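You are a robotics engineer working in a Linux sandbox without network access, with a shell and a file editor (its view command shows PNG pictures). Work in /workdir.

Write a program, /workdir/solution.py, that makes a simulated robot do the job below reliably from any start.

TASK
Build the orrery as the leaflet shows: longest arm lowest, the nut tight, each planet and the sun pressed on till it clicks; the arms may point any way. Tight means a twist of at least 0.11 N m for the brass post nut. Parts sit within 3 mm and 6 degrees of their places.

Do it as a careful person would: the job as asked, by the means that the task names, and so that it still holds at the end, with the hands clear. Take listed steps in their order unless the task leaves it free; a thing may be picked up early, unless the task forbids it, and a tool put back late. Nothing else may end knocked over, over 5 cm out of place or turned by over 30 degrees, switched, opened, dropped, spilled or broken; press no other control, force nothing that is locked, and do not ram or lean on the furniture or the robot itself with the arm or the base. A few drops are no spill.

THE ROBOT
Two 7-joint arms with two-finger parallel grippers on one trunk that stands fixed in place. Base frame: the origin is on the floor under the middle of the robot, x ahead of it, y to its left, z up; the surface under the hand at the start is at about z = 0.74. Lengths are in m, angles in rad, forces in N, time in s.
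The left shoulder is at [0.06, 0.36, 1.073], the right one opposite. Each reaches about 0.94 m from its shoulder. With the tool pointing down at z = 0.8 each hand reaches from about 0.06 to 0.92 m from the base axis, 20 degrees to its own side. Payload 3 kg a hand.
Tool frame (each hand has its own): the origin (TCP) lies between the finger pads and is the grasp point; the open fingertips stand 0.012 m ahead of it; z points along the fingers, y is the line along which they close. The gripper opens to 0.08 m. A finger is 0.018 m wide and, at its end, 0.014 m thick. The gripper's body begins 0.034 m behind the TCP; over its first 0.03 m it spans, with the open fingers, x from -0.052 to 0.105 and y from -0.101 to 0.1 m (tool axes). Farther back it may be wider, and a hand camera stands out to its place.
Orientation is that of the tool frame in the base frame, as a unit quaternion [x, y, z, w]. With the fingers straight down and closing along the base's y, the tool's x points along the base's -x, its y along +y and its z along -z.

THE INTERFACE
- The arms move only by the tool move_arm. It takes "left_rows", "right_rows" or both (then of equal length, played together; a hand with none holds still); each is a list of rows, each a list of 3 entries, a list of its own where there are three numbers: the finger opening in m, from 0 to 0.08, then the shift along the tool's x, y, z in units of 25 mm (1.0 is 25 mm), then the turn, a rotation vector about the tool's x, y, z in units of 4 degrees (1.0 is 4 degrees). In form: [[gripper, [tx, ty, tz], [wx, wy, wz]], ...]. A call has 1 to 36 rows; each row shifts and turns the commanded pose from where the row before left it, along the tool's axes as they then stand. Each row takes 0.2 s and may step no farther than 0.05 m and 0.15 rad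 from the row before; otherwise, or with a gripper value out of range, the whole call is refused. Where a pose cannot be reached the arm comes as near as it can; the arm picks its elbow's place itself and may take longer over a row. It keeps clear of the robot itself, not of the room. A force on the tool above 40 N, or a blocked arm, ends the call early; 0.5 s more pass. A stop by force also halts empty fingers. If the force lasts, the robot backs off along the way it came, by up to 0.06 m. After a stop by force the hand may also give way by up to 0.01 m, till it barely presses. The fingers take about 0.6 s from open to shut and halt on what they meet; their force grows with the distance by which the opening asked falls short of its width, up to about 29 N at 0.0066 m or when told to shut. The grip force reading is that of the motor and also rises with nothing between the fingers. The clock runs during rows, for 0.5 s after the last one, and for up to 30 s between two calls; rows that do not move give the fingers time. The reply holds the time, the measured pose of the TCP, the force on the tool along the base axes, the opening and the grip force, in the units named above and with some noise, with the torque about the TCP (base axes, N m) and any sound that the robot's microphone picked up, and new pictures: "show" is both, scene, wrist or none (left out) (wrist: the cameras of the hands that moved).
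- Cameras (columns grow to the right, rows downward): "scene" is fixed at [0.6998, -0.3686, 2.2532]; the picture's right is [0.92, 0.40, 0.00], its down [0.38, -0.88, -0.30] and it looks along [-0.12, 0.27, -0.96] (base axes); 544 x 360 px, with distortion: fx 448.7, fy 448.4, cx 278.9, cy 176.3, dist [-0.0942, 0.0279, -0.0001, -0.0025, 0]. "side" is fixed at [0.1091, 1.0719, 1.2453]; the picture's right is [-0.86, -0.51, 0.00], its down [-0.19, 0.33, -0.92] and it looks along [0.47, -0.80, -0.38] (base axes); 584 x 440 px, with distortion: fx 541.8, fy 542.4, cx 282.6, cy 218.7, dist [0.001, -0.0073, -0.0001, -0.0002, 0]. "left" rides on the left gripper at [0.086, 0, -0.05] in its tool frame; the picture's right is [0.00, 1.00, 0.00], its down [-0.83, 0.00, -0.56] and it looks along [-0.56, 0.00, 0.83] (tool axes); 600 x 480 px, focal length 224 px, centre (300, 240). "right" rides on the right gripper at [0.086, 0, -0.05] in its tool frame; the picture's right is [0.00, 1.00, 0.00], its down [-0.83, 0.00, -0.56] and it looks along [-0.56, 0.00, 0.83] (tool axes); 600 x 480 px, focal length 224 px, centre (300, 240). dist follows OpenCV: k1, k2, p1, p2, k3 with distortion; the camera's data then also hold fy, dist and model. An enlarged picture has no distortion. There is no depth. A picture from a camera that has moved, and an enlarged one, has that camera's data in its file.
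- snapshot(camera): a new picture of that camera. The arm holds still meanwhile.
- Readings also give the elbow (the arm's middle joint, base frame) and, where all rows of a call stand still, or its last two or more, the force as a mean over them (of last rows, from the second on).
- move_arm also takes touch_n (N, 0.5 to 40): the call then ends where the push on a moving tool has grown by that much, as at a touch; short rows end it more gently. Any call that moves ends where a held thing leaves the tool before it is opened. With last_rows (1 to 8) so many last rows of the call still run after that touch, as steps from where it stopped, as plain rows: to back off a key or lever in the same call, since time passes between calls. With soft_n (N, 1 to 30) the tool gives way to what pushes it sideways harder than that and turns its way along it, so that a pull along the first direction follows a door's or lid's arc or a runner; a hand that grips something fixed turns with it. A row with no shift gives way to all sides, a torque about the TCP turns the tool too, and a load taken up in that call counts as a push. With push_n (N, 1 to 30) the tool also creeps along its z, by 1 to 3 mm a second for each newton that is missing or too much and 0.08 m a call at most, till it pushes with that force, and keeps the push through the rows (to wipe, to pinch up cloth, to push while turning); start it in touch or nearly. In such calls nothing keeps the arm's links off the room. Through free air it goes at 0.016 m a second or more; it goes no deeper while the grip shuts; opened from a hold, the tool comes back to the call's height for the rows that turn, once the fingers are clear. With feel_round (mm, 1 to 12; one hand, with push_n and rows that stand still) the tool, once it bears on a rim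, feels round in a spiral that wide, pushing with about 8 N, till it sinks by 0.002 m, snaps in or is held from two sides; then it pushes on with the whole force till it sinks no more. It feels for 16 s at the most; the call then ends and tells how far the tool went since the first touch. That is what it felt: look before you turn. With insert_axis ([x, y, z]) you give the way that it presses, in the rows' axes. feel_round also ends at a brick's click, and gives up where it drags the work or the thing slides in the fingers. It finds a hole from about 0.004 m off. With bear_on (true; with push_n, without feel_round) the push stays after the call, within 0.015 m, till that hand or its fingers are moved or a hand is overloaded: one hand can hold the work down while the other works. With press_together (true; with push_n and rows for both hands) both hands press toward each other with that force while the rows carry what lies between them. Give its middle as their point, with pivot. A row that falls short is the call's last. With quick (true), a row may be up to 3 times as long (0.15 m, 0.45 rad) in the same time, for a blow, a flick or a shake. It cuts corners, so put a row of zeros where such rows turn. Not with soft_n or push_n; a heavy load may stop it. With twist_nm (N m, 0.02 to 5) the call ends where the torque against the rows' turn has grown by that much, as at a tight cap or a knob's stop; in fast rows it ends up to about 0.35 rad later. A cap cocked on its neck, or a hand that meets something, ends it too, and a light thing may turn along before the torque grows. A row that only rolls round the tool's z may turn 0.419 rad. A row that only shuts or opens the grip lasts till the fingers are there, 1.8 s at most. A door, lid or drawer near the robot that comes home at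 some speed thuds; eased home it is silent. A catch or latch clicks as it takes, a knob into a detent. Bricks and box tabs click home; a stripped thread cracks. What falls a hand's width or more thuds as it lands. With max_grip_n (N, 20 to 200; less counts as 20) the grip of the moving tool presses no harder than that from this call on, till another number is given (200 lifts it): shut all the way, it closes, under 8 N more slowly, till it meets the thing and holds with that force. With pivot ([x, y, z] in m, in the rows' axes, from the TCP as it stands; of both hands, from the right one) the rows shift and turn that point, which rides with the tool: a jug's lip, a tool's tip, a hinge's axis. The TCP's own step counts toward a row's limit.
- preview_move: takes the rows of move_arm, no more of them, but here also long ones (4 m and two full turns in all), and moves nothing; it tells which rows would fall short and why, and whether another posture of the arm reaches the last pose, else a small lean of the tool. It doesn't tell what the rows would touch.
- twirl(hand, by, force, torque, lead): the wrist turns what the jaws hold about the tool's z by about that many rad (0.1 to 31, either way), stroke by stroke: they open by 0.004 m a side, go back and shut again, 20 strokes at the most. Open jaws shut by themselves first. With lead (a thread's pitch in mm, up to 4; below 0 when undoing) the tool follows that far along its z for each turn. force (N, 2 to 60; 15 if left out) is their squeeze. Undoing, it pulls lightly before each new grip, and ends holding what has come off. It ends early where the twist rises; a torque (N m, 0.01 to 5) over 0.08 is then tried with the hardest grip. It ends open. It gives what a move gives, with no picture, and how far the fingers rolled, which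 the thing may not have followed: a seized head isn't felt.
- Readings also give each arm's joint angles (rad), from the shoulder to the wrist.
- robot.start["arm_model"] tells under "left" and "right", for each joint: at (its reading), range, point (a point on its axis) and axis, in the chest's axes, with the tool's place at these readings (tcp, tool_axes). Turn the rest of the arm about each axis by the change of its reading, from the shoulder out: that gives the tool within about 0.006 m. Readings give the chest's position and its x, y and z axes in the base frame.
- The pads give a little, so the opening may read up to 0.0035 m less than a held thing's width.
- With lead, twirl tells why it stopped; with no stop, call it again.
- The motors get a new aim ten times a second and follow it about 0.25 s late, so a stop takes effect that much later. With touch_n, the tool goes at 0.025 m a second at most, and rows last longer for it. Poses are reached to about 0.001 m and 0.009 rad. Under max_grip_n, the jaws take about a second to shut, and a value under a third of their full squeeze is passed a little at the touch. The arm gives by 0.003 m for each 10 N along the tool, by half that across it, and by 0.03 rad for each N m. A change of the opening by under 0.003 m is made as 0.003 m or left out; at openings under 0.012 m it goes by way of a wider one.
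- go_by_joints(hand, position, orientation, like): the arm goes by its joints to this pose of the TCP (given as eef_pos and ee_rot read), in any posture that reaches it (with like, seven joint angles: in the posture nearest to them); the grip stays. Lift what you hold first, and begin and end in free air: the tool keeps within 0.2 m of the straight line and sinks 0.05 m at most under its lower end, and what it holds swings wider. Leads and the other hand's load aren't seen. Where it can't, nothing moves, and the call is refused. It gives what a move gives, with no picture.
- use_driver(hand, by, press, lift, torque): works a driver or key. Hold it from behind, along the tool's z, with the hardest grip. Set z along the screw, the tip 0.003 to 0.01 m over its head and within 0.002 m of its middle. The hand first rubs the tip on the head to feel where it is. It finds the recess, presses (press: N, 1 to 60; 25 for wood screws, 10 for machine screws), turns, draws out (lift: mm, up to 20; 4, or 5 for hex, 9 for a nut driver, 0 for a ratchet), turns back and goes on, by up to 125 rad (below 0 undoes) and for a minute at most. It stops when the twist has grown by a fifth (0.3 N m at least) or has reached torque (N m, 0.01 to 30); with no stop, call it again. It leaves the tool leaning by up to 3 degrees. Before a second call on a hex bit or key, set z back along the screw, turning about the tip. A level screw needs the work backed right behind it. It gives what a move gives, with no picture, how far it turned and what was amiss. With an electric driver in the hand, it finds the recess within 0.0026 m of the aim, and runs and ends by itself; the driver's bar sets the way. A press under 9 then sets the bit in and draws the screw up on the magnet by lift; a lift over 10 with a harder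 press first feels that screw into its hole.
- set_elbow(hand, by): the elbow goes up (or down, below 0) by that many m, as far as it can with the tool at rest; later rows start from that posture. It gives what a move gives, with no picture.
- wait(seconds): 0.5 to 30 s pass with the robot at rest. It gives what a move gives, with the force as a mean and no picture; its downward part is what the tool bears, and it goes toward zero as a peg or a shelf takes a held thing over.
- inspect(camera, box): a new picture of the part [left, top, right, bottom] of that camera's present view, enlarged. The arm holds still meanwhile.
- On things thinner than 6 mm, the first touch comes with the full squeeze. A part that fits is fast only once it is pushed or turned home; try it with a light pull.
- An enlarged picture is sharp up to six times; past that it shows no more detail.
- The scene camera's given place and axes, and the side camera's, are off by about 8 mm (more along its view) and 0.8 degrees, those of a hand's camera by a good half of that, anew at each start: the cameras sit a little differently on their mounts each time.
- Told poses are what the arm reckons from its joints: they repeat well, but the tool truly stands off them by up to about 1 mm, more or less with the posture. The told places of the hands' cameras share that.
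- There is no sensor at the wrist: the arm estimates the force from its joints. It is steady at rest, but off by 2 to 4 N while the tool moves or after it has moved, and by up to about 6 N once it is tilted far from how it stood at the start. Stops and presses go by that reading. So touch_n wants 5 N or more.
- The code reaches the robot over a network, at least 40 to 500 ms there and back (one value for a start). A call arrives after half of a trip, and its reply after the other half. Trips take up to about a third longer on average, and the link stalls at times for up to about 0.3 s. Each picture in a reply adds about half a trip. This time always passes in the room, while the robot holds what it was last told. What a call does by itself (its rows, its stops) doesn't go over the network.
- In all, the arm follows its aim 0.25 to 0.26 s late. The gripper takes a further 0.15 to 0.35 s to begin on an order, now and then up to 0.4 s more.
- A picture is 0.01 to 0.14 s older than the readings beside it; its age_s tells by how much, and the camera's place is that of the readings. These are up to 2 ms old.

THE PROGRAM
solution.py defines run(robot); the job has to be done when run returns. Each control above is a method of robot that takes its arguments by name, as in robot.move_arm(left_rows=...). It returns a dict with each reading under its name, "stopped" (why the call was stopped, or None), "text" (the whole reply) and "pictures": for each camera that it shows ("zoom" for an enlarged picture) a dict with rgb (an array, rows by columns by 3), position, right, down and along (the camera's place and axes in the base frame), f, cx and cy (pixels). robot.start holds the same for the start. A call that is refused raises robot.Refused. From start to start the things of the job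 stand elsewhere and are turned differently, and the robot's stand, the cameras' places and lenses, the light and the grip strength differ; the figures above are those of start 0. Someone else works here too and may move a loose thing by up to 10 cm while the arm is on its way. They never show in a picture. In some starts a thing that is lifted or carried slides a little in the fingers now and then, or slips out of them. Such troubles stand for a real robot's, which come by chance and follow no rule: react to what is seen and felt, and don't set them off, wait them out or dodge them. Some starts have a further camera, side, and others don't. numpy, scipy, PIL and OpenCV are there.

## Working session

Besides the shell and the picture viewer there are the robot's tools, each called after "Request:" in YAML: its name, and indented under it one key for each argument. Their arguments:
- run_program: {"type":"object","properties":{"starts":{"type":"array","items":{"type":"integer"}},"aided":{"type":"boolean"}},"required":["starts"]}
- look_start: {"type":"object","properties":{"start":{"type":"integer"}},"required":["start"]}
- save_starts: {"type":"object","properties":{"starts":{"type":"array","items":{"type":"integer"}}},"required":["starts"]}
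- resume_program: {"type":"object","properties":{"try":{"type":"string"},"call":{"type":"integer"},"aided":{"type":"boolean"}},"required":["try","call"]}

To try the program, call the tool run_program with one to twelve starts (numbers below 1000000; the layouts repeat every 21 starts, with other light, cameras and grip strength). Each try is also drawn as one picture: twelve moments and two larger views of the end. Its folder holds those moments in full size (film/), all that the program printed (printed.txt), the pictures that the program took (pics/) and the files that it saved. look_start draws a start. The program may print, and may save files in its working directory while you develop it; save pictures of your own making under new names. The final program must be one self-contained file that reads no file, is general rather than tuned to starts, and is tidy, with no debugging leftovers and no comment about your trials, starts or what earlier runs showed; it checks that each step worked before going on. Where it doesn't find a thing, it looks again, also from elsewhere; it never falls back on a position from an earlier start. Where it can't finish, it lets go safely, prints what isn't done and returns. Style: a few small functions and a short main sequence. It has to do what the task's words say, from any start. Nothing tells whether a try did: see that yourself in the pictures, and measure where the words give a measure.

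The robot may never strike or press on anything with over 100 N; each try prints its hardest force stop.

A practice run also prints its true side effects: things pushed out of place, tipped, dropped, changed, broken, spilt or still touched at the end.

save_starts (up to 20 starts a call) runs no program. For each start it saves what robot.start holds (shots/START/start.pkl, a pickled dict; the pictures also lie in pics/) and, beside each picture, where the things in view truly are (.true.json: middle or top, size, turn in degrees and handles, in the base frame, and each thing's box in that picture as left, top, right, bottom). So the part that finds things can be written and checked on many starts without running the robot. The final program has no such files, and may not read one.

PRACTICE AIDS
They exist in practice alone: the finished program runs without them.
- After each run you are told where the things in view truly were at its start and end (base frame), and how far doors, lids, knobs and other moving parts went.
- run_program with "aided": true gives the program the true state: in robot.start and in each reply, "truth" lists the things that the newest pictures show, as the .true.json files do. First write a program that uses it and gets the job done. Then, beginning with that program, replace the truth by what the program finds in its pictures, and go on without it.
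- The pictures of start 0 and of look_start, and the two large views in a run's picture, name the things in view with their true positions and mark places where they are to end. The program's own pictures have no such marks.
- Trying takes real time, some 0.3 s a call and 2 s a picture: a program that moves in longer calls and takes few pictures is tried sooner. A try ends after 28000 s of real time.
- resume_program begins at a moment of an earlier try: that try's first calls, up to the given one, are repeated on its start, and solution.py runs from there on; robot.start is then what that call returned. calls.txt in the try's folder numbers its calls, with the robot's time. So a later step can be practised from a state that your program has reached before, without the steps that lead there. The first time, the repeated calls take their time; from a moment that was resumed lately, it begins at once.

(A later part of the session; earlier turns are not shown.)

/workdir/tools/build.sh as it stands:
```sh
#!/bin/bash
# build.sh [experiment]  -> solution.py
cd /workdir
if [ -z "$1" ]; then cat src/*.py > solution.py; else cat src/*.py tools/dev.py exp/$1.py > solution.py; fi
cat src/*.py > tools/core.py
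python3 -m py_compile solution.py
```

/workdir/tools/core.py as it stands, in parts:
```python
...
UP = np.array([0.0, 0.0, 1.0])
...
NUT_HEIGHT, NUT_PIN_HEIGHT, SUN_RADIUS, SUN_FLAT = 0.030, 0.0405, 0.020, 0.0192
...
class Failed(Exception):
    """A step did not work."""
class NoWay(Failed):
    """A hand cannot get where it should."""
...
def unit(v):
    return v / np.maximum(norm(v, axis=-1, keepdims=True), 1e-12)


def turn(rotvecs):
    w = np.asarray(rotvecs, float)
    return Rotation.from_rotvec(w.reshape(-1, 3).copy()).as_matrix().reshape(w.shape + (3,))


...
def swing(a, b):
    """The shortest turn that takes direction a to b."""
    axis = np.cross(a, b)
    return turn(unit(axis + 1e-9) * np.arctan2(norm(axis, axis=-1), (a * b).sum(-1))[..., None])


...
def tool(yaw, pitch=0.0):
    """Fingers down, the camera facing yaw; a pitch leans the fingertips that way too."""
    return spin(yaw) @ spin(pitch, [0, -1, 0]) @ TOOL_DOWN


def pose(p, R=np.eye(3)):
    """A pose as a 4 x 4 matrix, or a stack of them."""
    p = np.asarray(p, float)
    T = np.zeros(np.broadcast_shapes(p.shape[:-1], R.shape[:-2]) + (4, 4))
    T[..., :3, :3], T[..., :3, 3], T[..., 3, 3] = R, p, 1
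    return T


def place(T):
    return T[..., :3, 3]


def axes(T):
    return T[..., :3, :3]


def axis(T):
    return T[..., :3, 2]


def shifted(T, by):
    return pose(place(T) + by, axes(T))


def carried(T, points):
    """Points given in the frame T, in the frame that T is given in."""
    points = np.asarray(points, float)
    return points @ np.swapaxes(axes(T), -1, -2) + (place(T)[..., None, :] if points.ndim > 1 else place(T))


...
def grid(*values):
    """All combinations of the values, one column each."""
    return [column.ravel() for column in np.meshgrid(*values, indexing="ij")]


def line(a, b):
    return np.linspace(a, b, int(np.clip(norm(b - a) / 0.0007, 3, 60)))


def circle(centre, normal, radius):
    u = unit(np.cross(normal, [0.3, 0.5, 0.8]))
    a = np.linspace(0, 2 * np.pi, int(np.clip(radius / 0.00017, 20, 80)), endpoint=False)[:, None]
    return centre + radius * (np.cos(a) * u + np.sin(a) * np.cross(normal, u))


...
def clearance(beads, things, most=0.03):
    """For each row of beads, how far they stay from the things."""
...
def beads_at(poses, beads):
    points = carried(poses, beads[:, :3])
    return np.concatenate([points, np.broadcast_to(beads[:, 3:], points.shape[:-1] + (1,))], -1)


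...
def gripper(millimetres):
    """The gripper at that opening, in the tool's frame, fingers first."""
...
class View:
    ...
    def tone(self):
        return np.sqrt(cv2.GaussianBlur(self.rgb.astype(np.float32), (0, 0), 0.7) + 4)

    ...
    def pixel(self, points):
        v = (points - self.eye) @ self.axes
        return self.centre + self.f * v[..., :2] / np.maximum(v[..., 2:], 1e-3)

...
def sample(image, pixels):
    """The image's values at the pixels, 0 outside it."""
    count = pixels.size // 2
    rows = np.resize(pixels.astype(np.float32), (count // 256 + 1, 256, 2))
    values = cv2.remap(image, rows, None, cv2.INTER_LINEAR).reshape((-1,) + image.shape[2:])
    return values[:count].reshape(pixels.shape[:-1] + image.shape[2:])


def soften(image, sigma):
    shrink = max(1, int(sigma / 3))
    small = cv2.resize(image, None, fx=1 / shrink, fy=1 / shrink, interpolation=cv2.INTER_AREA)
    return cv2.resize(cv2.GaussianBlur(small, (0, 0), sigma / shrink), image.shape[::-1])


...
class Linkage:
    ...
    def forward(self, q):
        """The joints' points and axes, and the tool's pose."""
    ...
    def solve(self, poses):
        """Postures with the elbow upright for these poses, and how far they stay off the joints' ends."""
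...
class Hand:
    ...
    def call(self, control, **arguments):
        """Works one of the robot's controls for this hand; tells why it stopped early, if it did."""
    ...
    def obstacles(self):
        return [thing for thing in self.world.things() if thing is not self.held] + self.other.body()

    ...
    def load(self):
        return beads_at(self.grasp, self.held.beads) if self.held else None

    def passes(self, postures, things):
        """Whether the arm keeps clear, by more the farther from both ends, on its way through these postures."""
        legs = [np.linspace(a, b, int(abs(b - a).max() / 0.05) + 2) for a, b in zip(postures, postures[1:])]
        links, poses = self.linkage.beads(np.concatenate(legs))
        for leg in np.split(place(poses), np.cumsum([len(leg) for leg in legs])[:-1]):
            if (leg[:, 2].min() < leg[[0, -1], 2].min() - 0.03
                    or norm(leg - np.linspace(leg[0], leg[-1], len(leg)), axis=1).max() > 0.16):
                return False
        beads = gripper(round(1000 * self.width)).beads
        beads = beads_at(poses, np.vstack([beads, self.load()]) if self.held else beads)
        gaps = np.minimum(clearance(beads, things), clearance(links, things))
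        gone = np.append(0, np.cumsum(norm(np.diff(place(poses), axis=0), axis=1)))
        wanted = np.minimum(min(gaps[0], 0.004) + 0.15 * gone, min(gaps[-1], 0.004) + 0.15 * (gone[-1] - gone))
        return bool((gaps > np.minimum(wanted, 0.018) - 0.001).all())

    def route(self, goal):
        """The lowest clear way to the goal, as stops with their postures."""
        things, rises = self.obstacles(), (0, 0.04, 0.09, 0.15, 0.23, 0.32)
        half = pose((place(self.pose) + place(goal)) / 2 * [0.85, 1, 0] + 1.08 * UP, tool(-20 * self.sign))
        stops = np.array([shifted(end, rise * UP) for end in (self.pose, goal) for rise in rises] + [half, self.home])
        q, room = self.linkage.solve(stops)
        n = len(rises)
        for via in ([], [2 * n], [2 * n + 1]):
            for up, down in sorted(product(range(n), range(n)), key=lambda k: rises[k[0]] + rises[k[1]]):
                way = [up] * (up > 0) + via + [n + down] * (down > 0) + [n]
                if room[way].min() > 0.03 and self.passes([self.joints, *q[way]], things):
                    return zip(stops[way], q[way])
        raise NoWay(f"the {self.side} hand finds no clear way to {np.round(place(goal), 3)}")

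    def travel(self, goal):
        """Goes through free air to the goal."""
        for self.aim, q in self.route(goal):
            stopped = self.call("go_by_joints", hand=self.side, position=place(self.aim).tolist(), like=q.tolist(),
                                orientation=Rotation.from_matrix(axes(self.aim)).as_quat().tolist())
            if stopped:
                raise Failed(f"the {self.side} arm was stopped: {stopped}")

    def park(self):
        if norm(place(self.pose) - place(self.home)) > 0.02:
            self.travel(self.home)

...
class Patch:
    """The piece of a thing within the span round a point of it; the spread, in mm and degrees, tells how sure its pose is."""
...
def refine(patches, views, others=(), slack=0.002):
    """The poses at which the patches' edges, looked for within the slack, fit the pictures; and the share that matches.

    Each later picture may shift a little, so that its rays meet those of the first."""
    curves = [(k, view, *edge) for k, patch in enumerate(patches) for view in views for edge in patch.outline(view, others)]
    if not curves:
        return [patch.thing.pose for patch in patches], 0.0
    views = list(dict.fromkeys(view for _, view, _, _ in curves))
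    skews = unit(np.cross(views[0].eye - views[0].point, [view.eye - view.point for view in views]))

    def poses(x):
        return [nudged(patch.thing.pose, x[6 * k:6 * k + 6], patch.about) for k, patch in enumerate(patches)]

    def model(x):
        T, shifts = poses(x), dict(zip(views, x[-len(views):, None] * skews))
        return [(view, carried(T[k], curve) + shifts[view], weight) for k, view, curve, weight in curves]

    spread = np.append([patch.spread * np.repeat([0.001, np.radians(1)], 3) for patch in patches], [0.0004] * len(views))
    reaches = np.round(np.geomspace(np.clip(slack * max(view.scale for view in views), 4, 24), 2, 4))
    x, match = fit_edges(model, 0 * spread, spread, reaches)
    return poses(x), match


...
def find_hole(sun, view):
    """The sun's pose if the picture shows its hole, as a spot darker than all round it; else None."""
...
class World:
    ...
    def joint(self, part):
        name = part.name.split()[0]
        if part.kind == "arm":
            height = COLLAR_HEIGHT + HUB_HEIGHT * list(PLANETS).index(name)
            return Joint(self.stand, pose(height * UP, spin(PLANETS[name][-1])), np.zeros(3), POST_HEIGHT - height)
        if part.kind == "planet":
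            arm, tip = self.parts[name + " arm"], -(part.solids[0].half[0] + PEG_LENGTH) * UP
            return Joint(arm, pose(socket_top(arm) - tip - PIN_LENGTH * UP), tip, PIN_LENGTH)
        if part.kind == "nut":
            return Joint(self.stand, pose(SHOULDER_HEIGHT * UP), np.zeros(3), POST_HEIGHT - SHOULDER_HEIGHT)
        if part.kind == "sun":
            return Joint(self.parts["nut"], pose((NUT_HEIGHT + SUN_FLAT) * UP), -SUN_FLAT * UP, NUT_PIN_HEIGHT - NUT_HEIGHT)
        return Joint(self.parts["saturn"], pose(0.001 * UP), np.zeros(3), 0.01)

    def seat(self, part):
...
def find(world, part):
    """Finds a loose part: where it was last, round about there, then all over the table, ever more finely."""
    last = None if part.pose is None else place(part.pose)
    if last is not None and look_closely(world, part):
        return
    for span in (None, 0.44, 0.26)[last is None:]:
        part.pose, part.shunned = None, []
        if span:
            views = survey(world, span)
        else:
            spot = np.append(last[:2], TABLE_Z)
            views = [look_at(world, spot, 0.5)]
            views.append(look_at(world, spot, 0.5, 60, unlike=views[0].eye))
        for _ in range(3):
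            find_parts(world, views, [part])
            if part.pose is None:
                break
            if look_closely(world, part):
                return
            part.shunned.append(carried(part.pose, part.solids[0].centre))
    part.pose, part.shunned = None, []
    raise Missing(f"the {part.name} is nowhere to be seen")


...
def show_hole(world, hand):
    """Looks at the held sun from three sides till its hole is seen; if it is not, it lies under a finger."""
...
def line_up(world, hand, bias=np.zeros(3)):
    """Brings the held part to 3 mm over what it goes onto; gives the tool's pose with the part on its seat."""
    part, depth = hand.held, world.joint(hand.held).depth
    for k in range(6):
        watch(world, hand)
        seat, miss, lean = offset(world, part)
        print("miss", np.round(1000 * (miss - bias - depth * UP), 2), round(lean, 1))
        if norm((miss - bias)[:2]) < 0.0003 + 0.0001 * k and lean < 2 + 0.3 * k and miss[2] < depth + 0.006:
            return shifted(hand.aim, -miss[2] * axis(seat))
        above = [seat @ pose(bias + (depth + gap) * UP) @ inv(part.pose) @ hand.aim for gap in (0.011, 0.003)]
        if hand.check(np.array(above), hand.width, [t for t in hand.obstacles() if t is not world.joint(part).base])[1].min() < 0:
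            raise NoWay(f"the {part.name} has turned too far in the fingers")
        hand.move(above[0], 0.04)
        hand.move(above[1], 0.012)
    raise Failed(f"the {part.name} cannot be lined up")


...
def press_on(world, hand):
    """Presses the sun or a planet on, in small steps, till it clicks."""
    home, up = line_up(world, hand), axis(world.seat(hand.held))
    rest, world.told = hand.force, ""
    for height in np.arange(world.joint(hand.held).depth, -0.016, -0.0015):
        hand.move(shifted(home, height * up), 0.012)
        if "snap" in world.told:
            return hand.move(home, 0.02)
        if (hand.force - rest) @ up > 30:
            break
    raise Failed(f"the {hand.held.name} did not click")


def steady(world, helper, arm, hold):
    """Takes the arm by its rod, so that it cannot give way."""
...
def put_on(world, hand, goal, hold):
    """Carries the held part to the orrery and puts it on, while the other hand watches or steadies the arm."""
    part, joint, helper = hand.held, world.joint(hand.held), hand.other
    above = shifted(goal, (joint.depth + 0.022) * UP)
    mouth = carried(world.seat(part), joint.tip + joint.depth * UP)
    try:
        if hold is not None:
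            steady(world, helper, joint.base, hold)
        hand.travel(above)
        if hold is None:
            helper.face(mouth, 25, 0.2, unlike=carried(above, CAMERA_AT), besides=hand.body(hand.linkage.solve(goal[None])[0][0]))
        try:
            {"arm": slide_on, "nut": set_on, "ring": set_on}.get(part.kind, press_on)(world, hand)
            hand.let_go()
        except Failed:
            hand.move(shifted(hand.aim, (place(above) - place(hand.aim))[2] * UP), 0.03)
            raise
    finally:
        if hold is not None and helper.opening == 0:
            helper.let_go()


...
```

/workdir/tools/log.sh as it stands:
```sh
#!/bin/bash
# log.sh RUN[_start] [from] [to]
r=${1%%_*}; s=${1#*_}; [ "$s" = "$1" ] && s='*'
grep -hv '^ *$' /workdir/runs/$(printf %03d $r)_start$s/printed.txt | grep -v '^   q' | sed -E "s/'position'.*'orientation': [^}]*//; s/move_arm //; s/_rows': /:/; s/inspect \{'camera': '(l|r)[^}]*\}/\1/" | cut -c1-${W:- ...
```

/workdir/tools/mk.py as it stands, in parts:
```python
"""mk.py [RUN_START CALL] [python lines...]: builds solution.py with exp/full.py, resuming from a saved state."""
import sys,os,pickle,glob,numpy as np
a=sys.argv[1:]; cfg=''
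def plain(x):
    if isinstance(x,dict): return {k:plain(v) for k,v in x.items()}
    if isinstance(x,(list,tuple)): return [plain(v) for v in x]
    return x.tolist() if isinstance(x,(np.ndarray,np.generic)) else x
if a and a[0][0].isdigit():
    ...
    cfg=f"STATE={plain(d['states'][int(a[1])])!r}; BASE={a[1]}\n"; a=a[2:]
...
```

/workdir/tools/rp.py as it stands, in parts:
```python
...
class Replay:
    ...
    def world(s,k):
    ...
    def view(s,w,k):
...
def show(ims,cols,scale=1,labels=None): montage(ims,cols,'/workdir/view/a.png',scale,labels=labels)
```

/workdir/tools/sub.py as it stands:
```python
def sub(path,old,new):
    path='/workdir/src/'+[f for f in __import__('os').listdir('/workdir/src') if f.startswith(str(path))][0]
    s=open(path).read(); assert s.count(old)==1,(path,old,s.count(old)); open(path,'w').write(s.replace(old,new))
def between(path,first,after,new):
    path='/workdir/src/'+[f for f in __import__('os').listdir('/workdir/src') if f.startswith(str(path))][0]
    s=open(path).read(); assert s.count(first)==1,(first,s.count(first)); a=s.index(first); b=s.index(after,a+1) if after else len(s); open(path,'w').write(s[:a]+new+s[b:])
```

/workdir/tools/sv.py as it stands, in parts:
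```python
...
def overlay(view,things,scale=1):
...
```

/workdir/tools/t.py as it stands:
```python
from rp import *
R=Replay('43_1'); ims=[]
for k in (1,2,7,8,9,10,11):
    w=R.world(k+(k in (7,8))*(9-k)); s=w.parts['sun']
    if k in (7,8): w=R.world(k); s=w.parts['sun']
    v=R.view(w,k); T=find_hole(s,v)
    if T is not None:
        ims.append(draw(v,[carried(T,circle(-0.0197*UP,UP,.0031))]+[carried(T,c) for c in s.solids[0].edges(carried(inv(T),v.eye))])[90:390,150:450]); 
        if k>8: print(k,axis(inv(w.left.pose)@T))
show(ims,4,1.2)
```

View /workdir/view/a.png

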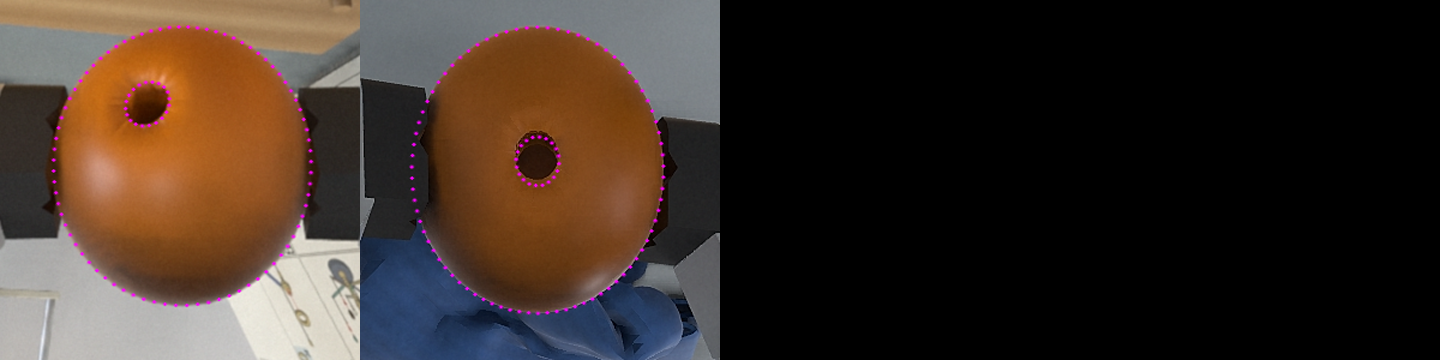

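```bash
cd /workdir/tools && cat > e.py <<'EOF'
from sub import *
between(45,"def find_hole","def search_prop",'''def find_hole(sun, view):
    """The sun's pose if the picture shows its hole, the one sharp rim on its smooth face; else None."""
    (T,), _ = refine([Patch(sun, np.zeros(3))], [view], slack=0.005)
    across = np.column_stack(grid(*[np.arange(-64, 65)] * 2, [0]))
    poses = pose(place(T), swing(-UP, unit(view.eye - place(T))) @ turn(np.radians(across[norm(across, axis=1) < 64])))
    light = view.tone.sum(-1)
    sharp = np.tanh(norm(np.gradient(soften(light, 0.0003 * view.scale)), axis=0) * view.scale / 8000)
    rim, around = (sample(sharp, view.pixel(carried(poses, circle(-SUN_FLAT * UP, UP, r)))).mean(1) for r in (0.0031, 0.006))
    print("hole", round((rim - around).max(), 2))
    return poses[(rim - 0.3 * around).argmax()] if (rim - around).max() > 0.25 else None


''')
EOF
python3 e.py; ./build.sh; export OMP_NUM_THREADS=1; python3 t.py
```

```text
hole 0.09
hole 0.08
hole 0.25
hole 0.08
hole 0.61
9 [-0.9459  0.2367  0.2218]
hole 0.16
hole 0.76
11 [-0.9403  0.2569  0.2234]
```

View /workdir/view/a.png

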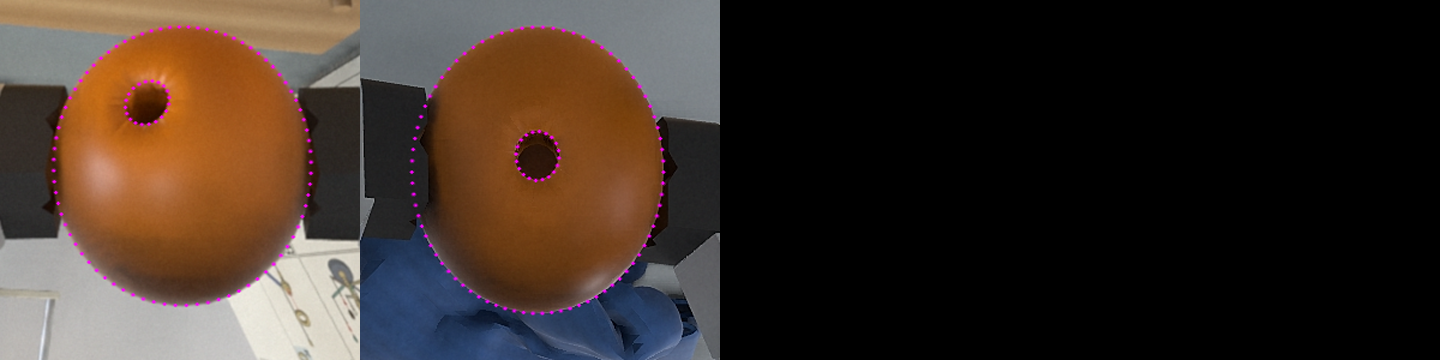

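```bash
cd /workdir/tools && cat > e.py <<'EOF'
from sub import *
sub(45,".max() > 0.25 else",".max() > 0.3 else")
sub(90,'''    if part.kind == "sun":
        show_hole(world, hand)
    for _ in range(3):
''','''    for _ in range(3):
        if part.kind == "sun":
            show_hole(world, hand)
''')
sub(70,"depth, -0.016, -0.0015)","depth, -0.03, -0.0015)")
sub(70,"@ up > 30:","@ up > 32:")
sub(70,"< 0.0003 + 0.0001 * k and","< 0.0004 + 0.0001 * k and")
EOF
python3 e.py; cd ..; cat > tools/brief.sh <<'EOF'
#!/bin/bash
# brief.sh RUN from to : compact log
W=260 /workdir/tools/log.sh $1 | grep -v "^arm\|pic" | sed -E "s/\{.touch_n.: ([0-9]+)\}/T\1/; s/ t=[0-9]+//; s/  +/ /g; s/, /,/g; s/\b0\.([0-9]{3})[0-9]/.\1/g; s/ go_b/ go/; s/ move / /" | cut -c1-170 | sed -n "${2:-1},${3:-\$}p"
EOF
cat > tools/gist.sh <<'EOF'
#!/bin/bash
# gist.sh RUN : only the non-call lines, one line per step
W=200 /workdir/tools/log.sh $1 | sed -E "s/^#([0-9]+).*\[('.*)\]$/@\1 \2/" | grep -v "^#\|^arm${2:+\\|$2}" | tr '\n' ';' | sed 's/STEP/\nSTEP/g; s/  */ /g; s/\[ /[/g'; echo
EOF
chmod +x tools/*.sh; python3 tools/mk.py 42_1 398 "EACH=140"
```

```text
(no output)
```

Request:
resume_program:
  try: "042_start1"
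  call: 398
  aided: true

```text
start 1: the program ran to its end; ended at 1382 s after 140 calls; force stops 0; side effects: orrery sun is still touched; picture: runs/044_start1/film.png
truly, at the start (base frame, m): orrery stand middle [0.602, 0.115, 0.811], turned 12.0 degrees; blue neptune arm middle [0.58, 0.342, 0.808], turned 0.0 degrees; teal uranus arm middle [0.568, -0.102, 0.802], turned 0.0 degrees; yellow saturn arm middle [0.655, 0.392, 0.796], turned 180.0 degrees; brown jupiter arm middle [0.909, -0.241, 0.78], turned -89.0 degrees; red mars arm middle [0.518, 0.442, 0.787], turned 0.0 degrees; green earth arm middle [0.608, -0.151, 0.781], turned -14.0 degrees; white venus arm middle [0.644, 0.283, 0.767], turned 163.0 degrees; grey mercury arm middle [0.45, -0.194, 0.771], turned -141.0 degrees; cream planet ring middle [0.723, -0.272, 0.76], turned -90.0 degrees; blue neptune ball middle [0.471, -0.346, 0.748], turned -21.0 degrees; teal uranus ball middle [0.574, 0.282, 0.749], turned -3.0 degrees; yellow saturn ball middle [0.537, -0.03, 0.758], turned 61.0 degrees; brown jupiter ball middle [0.525, 0.258, 0.753], turned -17.0 degrees; red mars ball middle [0.776, -0.012, 0.746], turned -163.0 degrees; green earth ball middle [0.49, 0.227, 0.747], turned 124.0 degrees
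truly, at the end (base frame, m): orrery stand middle [0.602, 0.115, 0.811], turned 12.0 degrees; blue neptune arm middle [0.493, 0.114, 0.835], turned -179.0 degrees; teal uranus arm middle [0.517, 0.068, 0.841], turned -151.0 degrees; yellow saturn arm middle [0.533, 0.154, 0.847], turned 150.0 degrees; brown jupiter arm middle [0.551, 0.087, 0.851], turned -150.0 degrees; red mars arm middle [0.563, 0.139, 0.862], turned 149.0 degrees; green earth arm middle [0.571, 0.098, 0.866], turned -150.0 degrees; white venus arm middle [0.627, 0.115, 0.874], turned 0.0 degrees; grey mercury arm middle [0.587, 0.124, 0.879], turned 150.0 degrees; cream planet ring middle [0.723, -0.272, 0.76], turned -90.0 degrees; blue neptune ball middle [0.471, -0.346, 0.748], turned -21.0 degrees; teal uranus ball middle [0.574, 0.282, 0.749], turned -3.0 degrees; yellow saturn ball middle [0.537, -0.03, 0.758], turned 61.0 degrees; brown jupiter ball middle [0.525, 0.258, 0.753], turned -17.0 degrees; red mars ball middle [0.776, -0.012, 0.746], turned -163.0 degrees; green earth ball middle [0.49, 0.227, 0.747], turned 124.0 degrees
  0.7]
arm saturn arm 0.87 150.2 [-2.1 -1.4]
arm jupiter arm 0.73 -149.9 [-3.7  0.3]
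arm mars arm 0.72 147.7 [-1.4 -1.6]
arm earth arm 0.64 -150.2 [-3.1  0.1]
arm venus arm 0.66 -0.8 [2.  0.9]
arm mercury arm 0.71 149.1 [-1.3 -1.7]
#537 t=1377 L go_b  [0.3398, 0.3803, 1.1201] y-0 p0 F [0, 1, 1] w 0.0491  
#538 t=1382 R go_b  [0.61, -0.1522, 0.8317] y30 p12 F [1, -1, -1] w 0.038  
FAILED Budget()
```

```bash
cd /workdir && tools/brief.sh 44 22 140
```

```text
#423 L T9 [.645,.489,.771] y-75 p24 F [0,1,-1] w .056 
#424 L [.645,.488,.771] y-75 p24 F [0,0,-2] w .038 
#425 L T12 [.645,.489,.831] y-75 p24 F [0,2,-2] w .038 
hole 0.64
#427 L go [.611,-.120,.985] y-135 p40 F [0,-1,-2] w .038 
#428 L go [.610,-.121,.836] y-135 p40 F [1,0,-2] w .038 
#429 L T9 [.610,-0.122,.776] y-135 p40 F [1,0,-2] w .038 
#430 L [.610,-.121,.776] y-135 p40 F [1,0,-2] w .049 
#431 L [.630,-0.101,.810] y-135 p40 F [-1,0,-3] w .049 
#432 L go [.630,-.100,.849] y-135 p40 F [1,1,-3] w .049 
#433 L go [.340,.380,1.1203] y0 p0 F [0,1,0] w .049 
#434 R go [.565,-.121,.926] y-0 p20 F [1,-1,-1] w .021 
#436 R go [.625,-.130,.931] y150 p9 F [0,-1,-1] w .021 
close sun 0.92
#438 R [.625,-.130,.931] y150 p10 F [2,0,-1] w .056 
#439 R go [.594,-.098,.831] y-119 p-33 F [1,0,0] w .056 
#440 R T9 [.593,-.098,.771] y-118 p-33 F [0,0,0] w .056 
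#441 R [.593,-.098,.771] y-118 p-33 F [0,0,0] w 0.038 
#442 R T12 [.593,-.099,.831] y-118 p-33 F [1,0,-1] w 0.038 
hole 0.14
#444 R go [.590,-.199,.940] y-90 p-90 F [0,0,0] w .038 
#445 L go [.590,-.115,1.0181] y-90 p60 F [0,2,-1] w .049 
hole 0.49
Trying again: the right hand finds no clear way to [0.601 0.116 0.952].
#447 L go [.601,.166,1.0886] y-90 p24 F [1,2,-2] w .049 cpu2 
dial 0.79 [.602 .115 .759]
hole 0.17
#450 L go [.339,.380,1.1201] y0 p-0 F [0,1,-1] w .049 
#451 R go [.590,-.199,.940] y-90 p-90 F [0,1,2] w .038 
#452 L go [.589,-.126,.994] y-90 p46 F [0,2,0] w .049 
hole 0.49
Trying again: the right hand finds no clear way to [0.601 0.114 0.952].
#454 L go [.587,.170,1.0658] y-75 p10 F [1,0,-1] w .049 cpu3 
dial 0.78 [.602 .115 .759]
hole 0.19
#457 L go [.339,.380,1.1205] y0 p0 F [0,1,-1] w .049 
#458 R go [.590,-.199,.940] y-90 p-90 F [1,-1,0] w .038 
#459 L go [.589,-.116,1.0167] y-90 p60 F [-1,2,-2] w .049 
hole 0.48
Trying again: the right hand finds no clear way to [0.601 0.113 0.952].
#461 L go [.651,.143,1.0656] y-150 p10 F [0,0,0] w .049 cpu3 
dial 0.78 [.602 .115 .759]
#463 L go [0.34,.380,1.1203] y-0 p0 F [-1,1,-1] w .049 
#464 R go [.609,-0.152,.831] y45 p10 F [0,-1,-1] w .038 
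#465 R T9 [.609,-0.152,.771] y45 p10 F [1,-1,0] w .038 
#466 R [.609,-.152,.771] y45 p10 F [1,-1,1] w .049 
#467 R [0.604,-.158,.815] y45 p10 F [2,0,-2] w .049 
#468 R go [.579,-.182,.921] y45 p20 F [0,0,-1] w .049 
#470 R go [.628,-0.151,.927] y-180 p10 F [0,0,-1] w .049 
close sun 0.95
#472 R [.628,-0.151,.927] y180 p10 F [0,0,-1] w .056 
#473 R go [.612,-.146,.831] y-45 p-24 F [1,0,0] w .056 
#474 R T9 [.612,-.146,.771] y-45 p-24 F [2,1,0] w .056 
#475 R [0.612,-.146,.771] y-45 p-24 F [1,0,-1] w .037 
#476 R T12 [.612,-.146,.832] y-45 p-24 F [0,0,-1] w .037 
hole 0.05
#478 R go [.589,-.199,.939] y-90 p-90 F [0,0,0] w .037 
#479 L go [.589,-.116,1.0176] y-90 p60 F [-1,4,-4] w .049 
hole 0.65
#481 R go [.340,-.379,1.1201] y0 p0 F [1,0,0] w .037 cpu2 
#482 REFUSED goy_joints it found no way there; nothing moved
Trying again: the right arm: it found no way there; nothing moved.
#483 L go [.601,.172,1.0656] y-90 p10 F [0,0,-1] w .049 
dial 0.81 [.601 .115 .759]
hole 0.07
#486 L go [.340,.380,1.12] y0 p-0 F [-1,1,0] w .049 
#487 R go [.589,-.199,.939] y-90 p-90 F [0,-1,1] w .037 
#488 L go [.590,-.125,.994] y-90 p46 F [0,3,-2] w .049 
hole 0.66
Trying again: the right hand finds no clear way to [0.602 0.113 0.953].
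#490 L go [.586,.169,1.0652] y-75 p10 F [0,2,0] w .049 cpu3 
dial 0.77 [.601 .115 .759]
hole 0.13
#493 L go [.340,.379,1.1194] y0 p0 F [0,1,0] w .049 
#494 R go [.590,-.200,.939] y-90 p-90 F [2,-1,0] w .037 
#495 L go [.590,-.116,1.0178] y-90 p60 F [0,2,-2] w .049 
hole 0.65
#497 R go [.590,-0.2,.979] y-90 p-90 F [1,0,1] w .037 
#498 REFUSED goy_joints it found no way there; nothing moved
Trying again: the right arm: it found no way there; nothing moved.
#499 L go [.586,.170,1.0651] y-75 p10 F [-1,1,1] w .049 
dial 0.78 [0.602 .115 .759]
#501 L go [.340,.380,1.1208] y0 p0 F [2,1,0] w .049 
#502 R go [.579,-.152,.831] y45 p10 F [0,-2,-1] w .037 
#503 R T9 [.579,-.152,.771] y45 p11 F [1,-1,0] w .037 
#504 R [.579,-.152,.771] y45 p11 F [1,-1,0] w .048 
#505 R [.573,-.157,.816] y45 p11 F [1,-2,-1] w .048 
#506 R go [.542,-0.173,.922] y30 p20 F [0,-1,-2] w .048 
#508 R go [.597,-.155,.926] y165 p10 F [1,-1,-1] w .048 
close sun 0.94
#510 R [0.598,-.155,.926] y165 p10 F [2,-1,-1] w .055 
#511 R go [.583,-.151,.830] y135 p12 F [1,0,0] w .055 
#512 R T9 [.582,-.151,.770] y135 p12 F [1,-1,0] w .055 
#513 R [.582,-.151,.770] y135 p12 F [1,-1,0] w 0.038 
#514 R T12 [.582,-.152,.830] y135 p12 F [0,0,-2] w 0.038 
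hole 0.07
#516 R go [.590,-.199,.940] y-90 p-90 F [0,0,-1] w 0.038 
#517 L go [.590,-.126,0.997] y-90 p46 F [-1,3,-1] w .049 
hole 0.71
Trying again: the right hand finds no clear way to [0.603 0.115 0.953].
#519 L go [.601,.171,1.0653] y-90 p10 F [-1,3,-1] w .049 cpu3 
dial 0.79 [.602 .115 .759]
hole 0.07
#522 L go [.339,.379,1.1199] y0 p0 F [0,2,0] w .049 
#523 R go [.590,-0.2,.940] y-90 p-90 F [1,0,0] w 0.038 
#524 L go [.610,-.119,1.02] y-105 p60 F [1,2,-4] w .049 
hole 0.61
Trying again: the right hand finds no clear way to [0.603 0.115 0.953].
#526 L go [.630,.164,1.0653] y-120 p10 F [-1,1,1] w .049 cpu3 
dial 0.74 [.601 .115 .759]
hole 0.06
#529 L go [.340,.379,1.1205] y0 p0 F [0,2,-1] w .049 
#530 R go [.590,-.199,.940] y-90 p-90 F [1,0,2] w 0.038 
#531 L go [.590,-.125,.997] y-90 p46 F [0,2,0] w .049 
hole 0.74
#533 R go [.589,-.200,1.1701] y-90 p-90 F [1,0,-1] w 0.038 
#534 REFUSED goy_joints it found no way there; nothing moved
Trying again: the right arm: it found no way there; nothing moved.
#535 L go [.573,.164,1.065] y-60 p10 F [1,1,1] w .049 
```

```bash
cd /workdir/tools && cat > e.py <<'EOF'
from sub import *
between(30,"    def passes(","    def park(",'''    def passes(self, postures, things):
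        """Whether the arm keeps clear, by more the farther from both ends, on its way through these postures."""
        legs = [np.linspace(a, b, int(abs(b - a).max() / 0.05) + 2) for a, b in zip(postures, postures[1:])]
        links, poses = self.linkage.beads(np.concatenate(legs))
        beads = gripper(round(1000 * self.width)).beads
        beads = beads_at(poses, np.vstack([beads, self.load()]) if self.held else beads)
        gaps = np.minimum(clearance(beads, things), clearance(links, things))
        gone = np.append(0, np.cumsum(norm(np.diff(place(poses), axis=0), axis=1)))
        wanted = np.minimum(min(gaps[0], 0.004) + 0.15 * gone, min(gaps[-1], 0.004) + 0.15 * (gone[-1] - gone))
        return bool((gaps > np.minimum(wanted, 0.018) - 0.001).all())

    def route(self, goal, detour):
        """The lowest clear way to the goal, straight or by a detour, as stops with their postures."""
        things, rises = self.obstacles(), (0, 0.04, 0.09, 0.15, 0.23, 0.32)
        half = pose((place(self.pose) + place(goal)) / 2 * [0.85, 1, 0] + 1.08 * UP, tool(-20 * self.sign))
        stops = np.array([shifted(end, rise * UP) for end in (self.pose, goal) for rise in rises] + [half, self.home])
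        q, room = self.linkage.solve(stops)
        n = len(rises)
        for up, down in sorted(product(range(n), range(n)), key=lambda k: rises[k[0]] + rises[k[1]]):
            way = [up] * (up > 0) + [2 * n + detour - 1] * (detour > 0) + [n + down] * (down > 0) + [n]
            if room[way].min() > 0.03 and self.passes([self.joints, *q[way]], things):
                return zip(stops[way], q[way])
        raise NoWay(f"the {self.side} hand finds no clear way to {np.round(place(goal), 3)}")

    def swing_to(self, goal, q):
        """Goes by the joints, in two legs where the tool would stray far from the straight line."""
        poses = self.linkage.forward(np.linspace(self.joints, q, 21))[2]
        way = place(poses)
        if way[:, 2].min() < way[[0, -1], 2].min() - 0.03 or norm(way - np.linspace(way[0], way[-1], 21), axis=1).max() > 0.15:
            self.swing_to(poses[10], (self.joints + q) / 2)
            return self.swing_to(goal, q)
        self.aim = goal
        stopped = self.call("go_by_joints", hand=self.side, position=place(goal).tolist(), like=q.tolist(),
                            orientation=Rotation.from_matrix(axes(goal)).as_quat().tolist())
        if stopped:
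            raise Failed(f"the {self.side} arm was stopped: {stopped}")

    def travel(self, goal):
        """Goes through free air to the goal."""
        for detour in range(3):
            try:
                for stop, q in self.route(goal, detour):
                    self.swing_to(stop, q)
                return
            except NoWay:
                if detour == 2:
                    raise

''')
sub(70,'''        if hold is not None:
            steady(world, helper, joint.base, hold)
''','''        if hold is None:
            helper.park()
        else:
            if norm((place(hand.pose) - mouth)[:2]) < 0.25:
                hand.park()
            steady(world, helper, joint.base, hold)
''')
EOF
python3 e.py; cd ..; python3 tools/mk.py 42_1 398 "EACH=140"
```

```text
(no output)
```

Request:
resume_program:
  try: "042_start1"
  call: 398
  aided: true

```text
start 1: the program ran to its end; ended at 1306 s after 140 calls; force stops 0; side effects: orrery sun is still touched; picture: runs/045_start1/film.png
truly, at the start (base frame, m): orrery stand middle [0.602, 0.115, 0.811], turned 12.0 degrees; blue neptune arm middle [0.58, 0.342, 0.808], turned 0.0 degrees; teal uranus arm middle [0.568, -0.102, 0.802], turned 0.0 degrees; yellow saturn arm middle [0.655, 0.392, 0.796], turned 180.0 degrees; brown jupiter arm middle [0.909, -0.241, 0.78], turned -89.0 degrees; red mars arm middle [0.518, 0.442, 0.787], turned 0.0 degrees; green earth arm middle [0.608, -0.151, 0.781], turned -14.0 degrees; white venus arm middle [0.644, 0.283, 0.767], turned 163.0 degrees; grey mercury arm middle [0.45, -0.194, 0.771], turned -141.0 degrees; cream planet ring middle [0.723, -0.272, 0.76], turned -90.0 degrees; blue neptune ball middle [0.471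, -0.346, 0.748], turned -21.0 degrees; teal uranus ball middle [0.574, 0.282, 0.749], turned -3.0 degrees; yellow saturn ball middle [0.537, -0.03, 0.758], turned 61.0 degrees; brown jupiter ball middle [0.525, 0.258, 0.753], turned -17.0 degrees; red mars ball middle [0.776, -0.012, 0.746], turned -163.0 degrees; green earth ball middle [0.49, 0.227, 0.747], turned 124.0 degrees
truly, at the end (base frame, m): orrery stand middle [0.602, 0.115, 0.811], turned 12.0 degrees; blue neptune arm middle [0.493, 0.116, 0.835], turned 180.0 degrees; teal uranus arm middle [0.516, 0.07, 0.841], turned -152.0 degrees; yellow saturn arm middle [0.534, 0.155, 0.847], turned 149.0 degrees; brown jupiter arm middle [0.55, 0.088, 0.851], turned -152.0 degrees; red mars arm middle [0.563, 0.14, 0.861], turned 147.0 degrees; green earth arm middle [0.57, 0.099, 0.866], turned -152.0 degrees; white venus arm middle [0.627, 0.115, 0.874], turned -2.0 degrees; grey mercury arm middle [0.588, 0.124, 0.879], turned 149.0 degrees; cream planet ring middle [0.723, -0.272, 0.76], turned -90.0 degrees; blue neptune ball middle [0.471, -0.346, 0.748], turned -21.0 degrees; teal uranus ball middle [0.574, 0.282, 0.749], turned -3.0 degrees; yellow saturn ball middle [0.537, -0.03, 0.758], turned 61.0 degrees; brown jupiter ball middle [0.525, 0.258, 0.753], turned -17.0 degrees; red mars ball middle [0.776, -0.012, 0.746], turned -163.0 degrees; green earth ball middle [0.49, 0.227, 0.747], turned 124.0 degrees
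.59
#534 t=1297 L go_b  [0.3404, 0.3807, 1.1198] y0 p-0 F [2, 1, -2] w 0.0491  
#535 t=1300 R go_b  [0.527, -0.0954, 0.8912] y-22 p-37 F [1, -1, -2] w 0.038  
#536 t=1303 R go_b  [0.598, 0.1143, 1.0408] y11 p27 F [0, -2, 0] w 0.038  
#537 t=1304 R go_b  [0.5981, 0.1148, 0.951] y12 p27 F [0, -2, 0] w 0.038  
#538 t=1306 L go_b  [0.3406, 0.3804, 1.16] y-0 p0 F [0, 2, -2] w 0.0491  
FAILED Budget()
```

```bash
cd /workdir && tools/brief.sh 45 42 150
```

```text
#444 R go [.589,-.200,.940] y-90 p-90 F [1,1,2] w .038 
#445 L go [.589,-.117,1.0173] y-90 p60 F [1,4,-1] w .049 
hole 0.66
#447 L go [.340,.380,1.1204] y-0 p0 F [1,0,-1] w .049 
#448 R go [.538,-.074,.904] y-22 p-42 F [1,1,-1] w .038 
#449 R go [.600,.115,1.0424] y13 p16 F [1,-2,-1] w .038 
#450 R go [.600,.116,.952] y13 p16 F [0,-1,0] w .038 
#451 L go [.339,.379,1.2701] y-0 p0 F [-1,1,-1] w .049 
#452 L go [.669,.182,1.102] y-135 p50 F [1,2,-2] w .049 
#453 L go [.669,.182,1.0108] y-135 p50 F [2,0,-3] w .049 
watch 0.47 0.83 0.77
miss [-2.62 1.49 22.58] 12.5
#456 R [.598,.115,.941] y7 p29 F [0,-1,0] w .038 
#457 R [.598,.116,.932] y7 p29 F [1,-2,0] w .038 
watch 0.52 0.86 0.82
miss [-0.74 -0.3 2.54] 3.0
#460 R [.598,.115,.941] y7 p29 F [0,-2,-2] w .038 
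#461 R [.598,.115,0.933] y7 p29 F [0,-1,0] w .038 
watch 0.53 0.89 0.84
miss [-0.35 0.33 3.48] 1.3
#464 R [.598,.115,.930] y7 p29 F [-1,-3,2] w .038 
#465 R [.598,.115,.930] y7 p29 F [-1,-3,5] w .038 
#466 R [.598,.115,.930] y7 p29 F [-2,-4,8] w .038 
#467 R [.598,.115,.930] y7 p29 F [-2,-5,10] w .038 
#468 R [.598,.115,.930] y7 p30 F [-3,-6,14] w .038 
#469 R [.598,.115,.930] y7 p30 F [-3,-6,16] w .038 
#470 R [.598,.115,.930] y7 p30 F [-4,-7,19] w .038 
#471 R [.598,.115,.930] y7 p30 F [-3,-7,20] w .038 
#472 R [.599,.115,.929] y7 p30 F [-2,-8,22] w .038 
#473 R [.600,.115,.929] y7 p30 F [-1,-8,24] w .038 
#474 R [.600,.115,.929] y6 p30 F [-1,-9,26] w .038 
#475 R [.601,.114,0.929] y6 p30 F [0,-9,28] w 0.038 
#476 R [.601,.114,.928] y6 p30 F [1,-9,30] w 0.038 
#477 R [.601,0.115,.928] y6 p30 F [2,-10,34] w 0.038 
#478 R [.598,.115,.952] y7 p29 F [1,-1,-2] w 0.038 
Trying again: the sun did not click.
#479 R go [.339,-.380,1.1203] y-0 p-0 F [2,-1,-1] w 0.038 
#480 L go [.645,.141,1.0887] y-150 p24 F [1,1,-2] w .049 
dial 0.81 [.602 .115 0.76 ]
hole 0.07
#483 L go [.339,.380,1.1203] y-0 p-0 F [1,2,0] w .049 
#484 R go [0.59,-.199,.939] y-90 p-90 F [-1,-2,1] w 0.038 
#485 L go [.590,-.114,1.0143] y-90 p60 F [-1,2,-1] w .049 
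hole 0.53
#487 L go [.340,.380,1.1202] y0 p0 F [-1,0,0] w .049 
#488 R go [.526,-.090,.893] y-22 p-38 F [1,-1,0] w 0.038 
#489 R go [.596,.115,1.0421] y9 p27 F [0,-2,0] w 0.038 
#490 R go [.596,.115,.952] y9 p27 F [-1,-2,0] w 0.038 
#491 L go [.628,.216,1.263] y-105 p64 F [1,2,-3] w .049 
#492 L go [.629,.216,1.0327] y-105 p64 F [0,0,-2] w .049 
watch 0.59 0.83 0.78
miss [-0.17 1.99 24.05] 1.3
#495 R [0.599,.115,.938] y9 p26 F [-1,-2,0] w 0.038 
#496 R [.599,0.115,.931] y9 p26 F [0,-2,1] w 0.038 
watch 0.57 0.81 0.79
miss [ 0.58 -0.34 3.07] 3.4
#499 R [.598,0.115,.938] y11 p23 F [0,-2,0] w 0.038 
#500 R [0.599,.115,.931] y11 p23 F [0,0,1] w 0.038 
watch 0.56 0.85 0.8
miss [ 0.55 -0.36 2.68] 2.3
#503 R [.599,.115,.939] y13 p21 F [0,-2,0] w 0.038 
#504 R [.599,.115,.931] y13 p21 F [0,-2,-1] w 0.038 
watch 0.56 0.86 0.82
miss [-1.05 -0.48 3.24] 3.4
#507 R [.599,.115,.938] y13 p19 F [0,0,-1] w 0.038 
#508 R [.599,.115,.931] y13 p20 F [0,-2,0] w 0.038 
watch 0.52 0.86 0.82
miss [-0.29 -0.4 2.73] 2.1
#511 R [.599,.115,.929] y13 p19 F [1,-3,0] w 0.038 
#512 R [.599,.115,.928] y13 p20 F [0,-2,2] w 0.038 
#513 R [.599,.115,.928] y13 p20 F [0,-4,6] w 0.038 
#514 R [.599,.115,.928] y13 p20 F [-1,-4,8] w 0.038 
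#515 R [.599,0.116,.928] y13 p20 F [-2,-6,12] w 0.038 
#516 R [.599,0.116,.928] y13 p20 F [-2,-6,13] w 0.038 
#517 R [.599,.116,.928] y13 p20 F [-3,-7,17] w 0.038 
#518 R [.599,.116,.928] y13 p20 F [-2,-5,18] w 0.038 
#519 R [.599,.116,.928] y13 p20 F [-3,-7,22] w 0.038 
#520 R [.599,.116,.928] y13 p20 F [-4,-7,24] w 0.038 
#521 R [.599,.116,.928] y13 p20 F [-4,-8,26] w 0.038 
#522 R [.599,.116,.928] y13 p20 F [-5,-9,29] w 0.038 
#523 R [.599,.116,.928] y13 p20 F [-6,-10,33] w 0.038 
#524 R [0.599,.115,.952] y13 p19 F [0,-2,-1] w 0.038 
Trying again: the sun did not click.
#525 R go [.552,-.218,1.1268] y7 p2 F [0,-1,-2] w 0.038 
#526 R go [.340,-.380,1.12] y-0 p-0 F [0,-1,0] w 0.038 
#527 L go [0.602,.171,1.0654] y-90 p10 F [0,2,-1] w .049 
dial 0.76 [.602 .115 .759]
hole 0.06
#530 L go [.339,.379,1.1201] y0 p0 F [0,1,0] w .049 
#531 R go [.590,-.200,.939] y-90 p-90 F [1,0,2] w 0.038 
#532 L go [.590,-.121,1.0483] y-90 p64 F [-1,4,-1] w .049 
hole 0.59
#534 L go [.340,.380,1.1198] y0 p-0 F [2,1,-2] w .049 
#535 R go [0.527,-.095,.891] y-22 p-37 F [1,-1,-2] w 0.038 
#536 R go [0.598,.114,1.0408] y11 p27 F [0,-2,0] w 0.038 
#537 R go [.598,.114,0.951] y12 p27 F [0,-2,0] w 0.038 
#538 L go [.340,.380,1.16] y-0 p0 F [0,2,-2] w .049 
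FAILED Budget()
```

```bash
cd /workdir/tools && cat > e.py <<'EOF'
from sub import *
sub(45,'''    spread = np.append([patch.spread * np.repeat([0.001, np.radians(1)], 3) for patch in patches], [0.0004] * len(views))
''','''    units = [np.repeat([0.001, 0 if patch.thing.kind == "sun" else np.radians(1)], 3) for patch in patches]
    spread = np.append(np.multiply(units, [patch.spread for patch in patches]), [0.0004] * len(views))
''')
EOF
python3 e.py; cd ..; python3 tools/mk.py 42_1 398 "EACH=140"
```

```text
(no output)
```

Request:
resume_program:
  try: "042_start1"
  call: 398
  aided: true

```text
start 1: the program ran to its end; ended at 1294 s after 118 calls; force stops 0; side effects: none; picture: runs/046_start1/film.png
truly, at the start (base frame, m): orrery stand middle [0.602, 0.115, 0.811], turned 12.0 degrees; blue neptune arm middle [0.58, 0.342, 0.808], turned 0.0 degrees; teal uranus arm middle [0.568, -0.102, 0.802], turned 0.0 degrees; yellow saturn arm middle [0.655, 0.392, 0.796], turned 180.0 degrees; brown jupiter arm middle [0.909, -0.241, 0.78], turned -89.0 degrees; red mars arm middle [0.518, 0.442, 0.787], turned 0.0 degrees; green earth arm middle [0.608, -0.151, 0.781], turned -14.0 degrees; white venus arm middle [0.644, 0.283, 0.767], turned 163.0 degrees; grey mercury arm middle [0.45, -0.194, 0.771], turned -141.0 degrees; cream planet ring middle [0.723, -0.272, 0.76], turned -90.0 degrees; blue neptune ball middle [0.471, -0.346, 0.748], turned -21.0 degrees; teal uranus ball middle [0.574, 0.282, 0.749], turned -3.0 degrees; yellow saturn ball middle [0.537, -0.03, 0.758], turned 61.0 degrees; brown jupiter ball middle [0.525, 0.258, 0.753], turned -17.0 degrees; red mars ball middle [0.776, -0.012, 0.746], turned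 -163.0 degrees; green earth ball middle [0.49, 0.227, 0.747], turned 124.0 degrees
truly, at the end (base frame, m): orrery stand middle [0.602, 0.115, 0.811], turned 12.0 degrees; blue neptune arm middle [0.493, 0.115, 0.835], turned -180.0 degrees; teal uranus arm middle [0.517, 0.069, 0.841], turned -151.0 degrees; yellow saturn arm middle [0.533, 0.154, 0.847], turned 150.0 degrees; brown jupiter arm middle [0.55, 0.087, 0.851], turned -151.0 degrees; red mars arm middle [0.563, 0.139, 0.862], turned 148.0 degrees; green earth arm middle [0.57, 0.098, 0.866], turned -151.0 degrees; white venus arm middle [0.627, 0.115, 0.874], turned -1.0 degrees; grey mercury arm middle [0.588, 0.124, 0.879], turned 150.0 degrees; cream planet ring middle [0.723, -0.272, 0.76], turned -90.0 degrees; blue neptune ball middle [0.471, -0.346, 0.748], turned -21.0 degrees; teal uranus ball middle [0.574, 0.282, 0.749], turned -3.0 degrees; yellow saturn ball middle [0.537, -0.03, 0.758], turned 61.0 degrees; brown jupiter ball middle [0.525, 0.258, 0.753], turned -17.0 degrees; red mars ball middle [0.776, -0.012, 0.746], turned -163.0 degrees; green earth ball middle [0.49, 0.227, 0.747], turned 124.0 degrees
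 [0, -1, -1] w 0.0495  
#512 pic36 right  
close mars 0.81
Trying again: no hand can pick up the mars.
#513 t=1287 R go_b  [0.7606, -0.0123, 0.8915] y180 p-0 F [0, -1, -1] w 0.0495  
#514 pic37 right  
#515 t=1293 R go_b  [0.7156, -0.012, 0.8793] y0 p30 F [0, -2, 0] w 0.0495  
#516 pic38 right  
close mars 0.78
Trying again: no hand can pick up the mars.
FAILED Failed('the mars would not go on')
```

```bash
cd /workdir && tools/gist.sh 46 "close" | cut -c1-900; tools/brief.sh 46 56 76; cd tools; cat > t.py <<'EOF'
from rp import *
R=Replay('46_1'); ims=[]
for k in (37,38):
    w=R.world(k); v=R.view(w,k); ims.append(overlay(v,[w.parts['mars'],w.props[2]]))
show(ims,2,.8); print(place(w.parts['mars'].pose),axis(w.parts['mars'].pose),place(w.props[2].pose))
EOF
python3 t.py
```

```text
STEP sun at call 398;Trying again: the fingers did not get the sun.;hole 0.63;hole 0.11;hole 0.57;watch 0.76 0.78 0.82;miss [-0.7 -0.69 21.87] 0.2;watch 0.71 0.75 0.76;miss [-0.16 -0.7 2.73] 0.5;watch 0.7 0.72 0.73;miss [0.02 -0.05 3.69] 0.2;@473 'heard: snap';dial 0.8 [0.6018 0.1155 0.7596];seated mark 0.8;seated [-0.3 0.2 0.6] 0.0;
STEP mars at call 483;Trying again: no hand can pick up the mars.;Trying again: no hand can pick up the mars.;Trying again: no hand can pick up the mars.;Trying again: no hand can pick up the mars.;Trying again: no hand can pick up the mars.;Trying again: no hand can pick up the mars.;Trying again: no hand can pick up the mars.;Trying again: no hand can pick up the mars.;FAILED Failed('the mars would not go on');
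#458 R [.601,.112,.934] y77 p21 F [1,1,0] w .038 
watch 0.7 0.72 0.73
miss [ 0.02 -0.05 3.69] 0.2
#461 R [.601,.112,.930] y77 p21 F [1,-1,-1] w .038 
#462 R [.601,.112,.929] y77 p21 F [2,-1,0] w .038 
#463 R [.601,.112,.929] y77 p21 F [2,-1,1] w .038 
#464 R [.601,.112,.927] y77 p22 F [1,1,4] w .038 
#465 R [.601,.112,.927] y77 p22 F [1,1,5] w .038 
#466 R [.601,.112,.926] y77 p22 F [1,1,7] w .038 
#467 R [.601,.112,0.926] y77 p22 F [0,0,8] w .038 
#468 R [.601,.113,.925] y77 p22 F [0,0,11] w .038 
#469 R [.601,.113,.925] y77 p22 F [0,0,12] w .038 
#470 R [.601,.112,.924] y77 p22 F [-2,0,15] w .038 
#471 R [.601,.112,.923] y77 p22 F [-2,-1,16] w .038 
#472 R [.601,.112,.921] y77 p22 F [-3,0,15] w .038 
#473 R [.601,.112,.920] y77 p22 F [-3,0,15] w .038 ['heard: snap']
#474 R [.601,.112,.920] y77 p22 F [1,3,3] w .038 
#475 R [.601,.111,.919] y77 p22 F [0,1,0] w .049 
#476 R [.608,.093,.960] y77 p21 F [2,0,-1] w .049 
#477 R go [.339,-.379,1.1204] y-0 p-0 F [1,-1,0] w .049 
#478 L go [.601,.172,1.0651] y-90 p10 F [-1,1,0] w .049 
[ 0.7783 -0.0079  0.7489] [0.5397 0.764  0.3537] [0.787 0.114 0.74 ]
```

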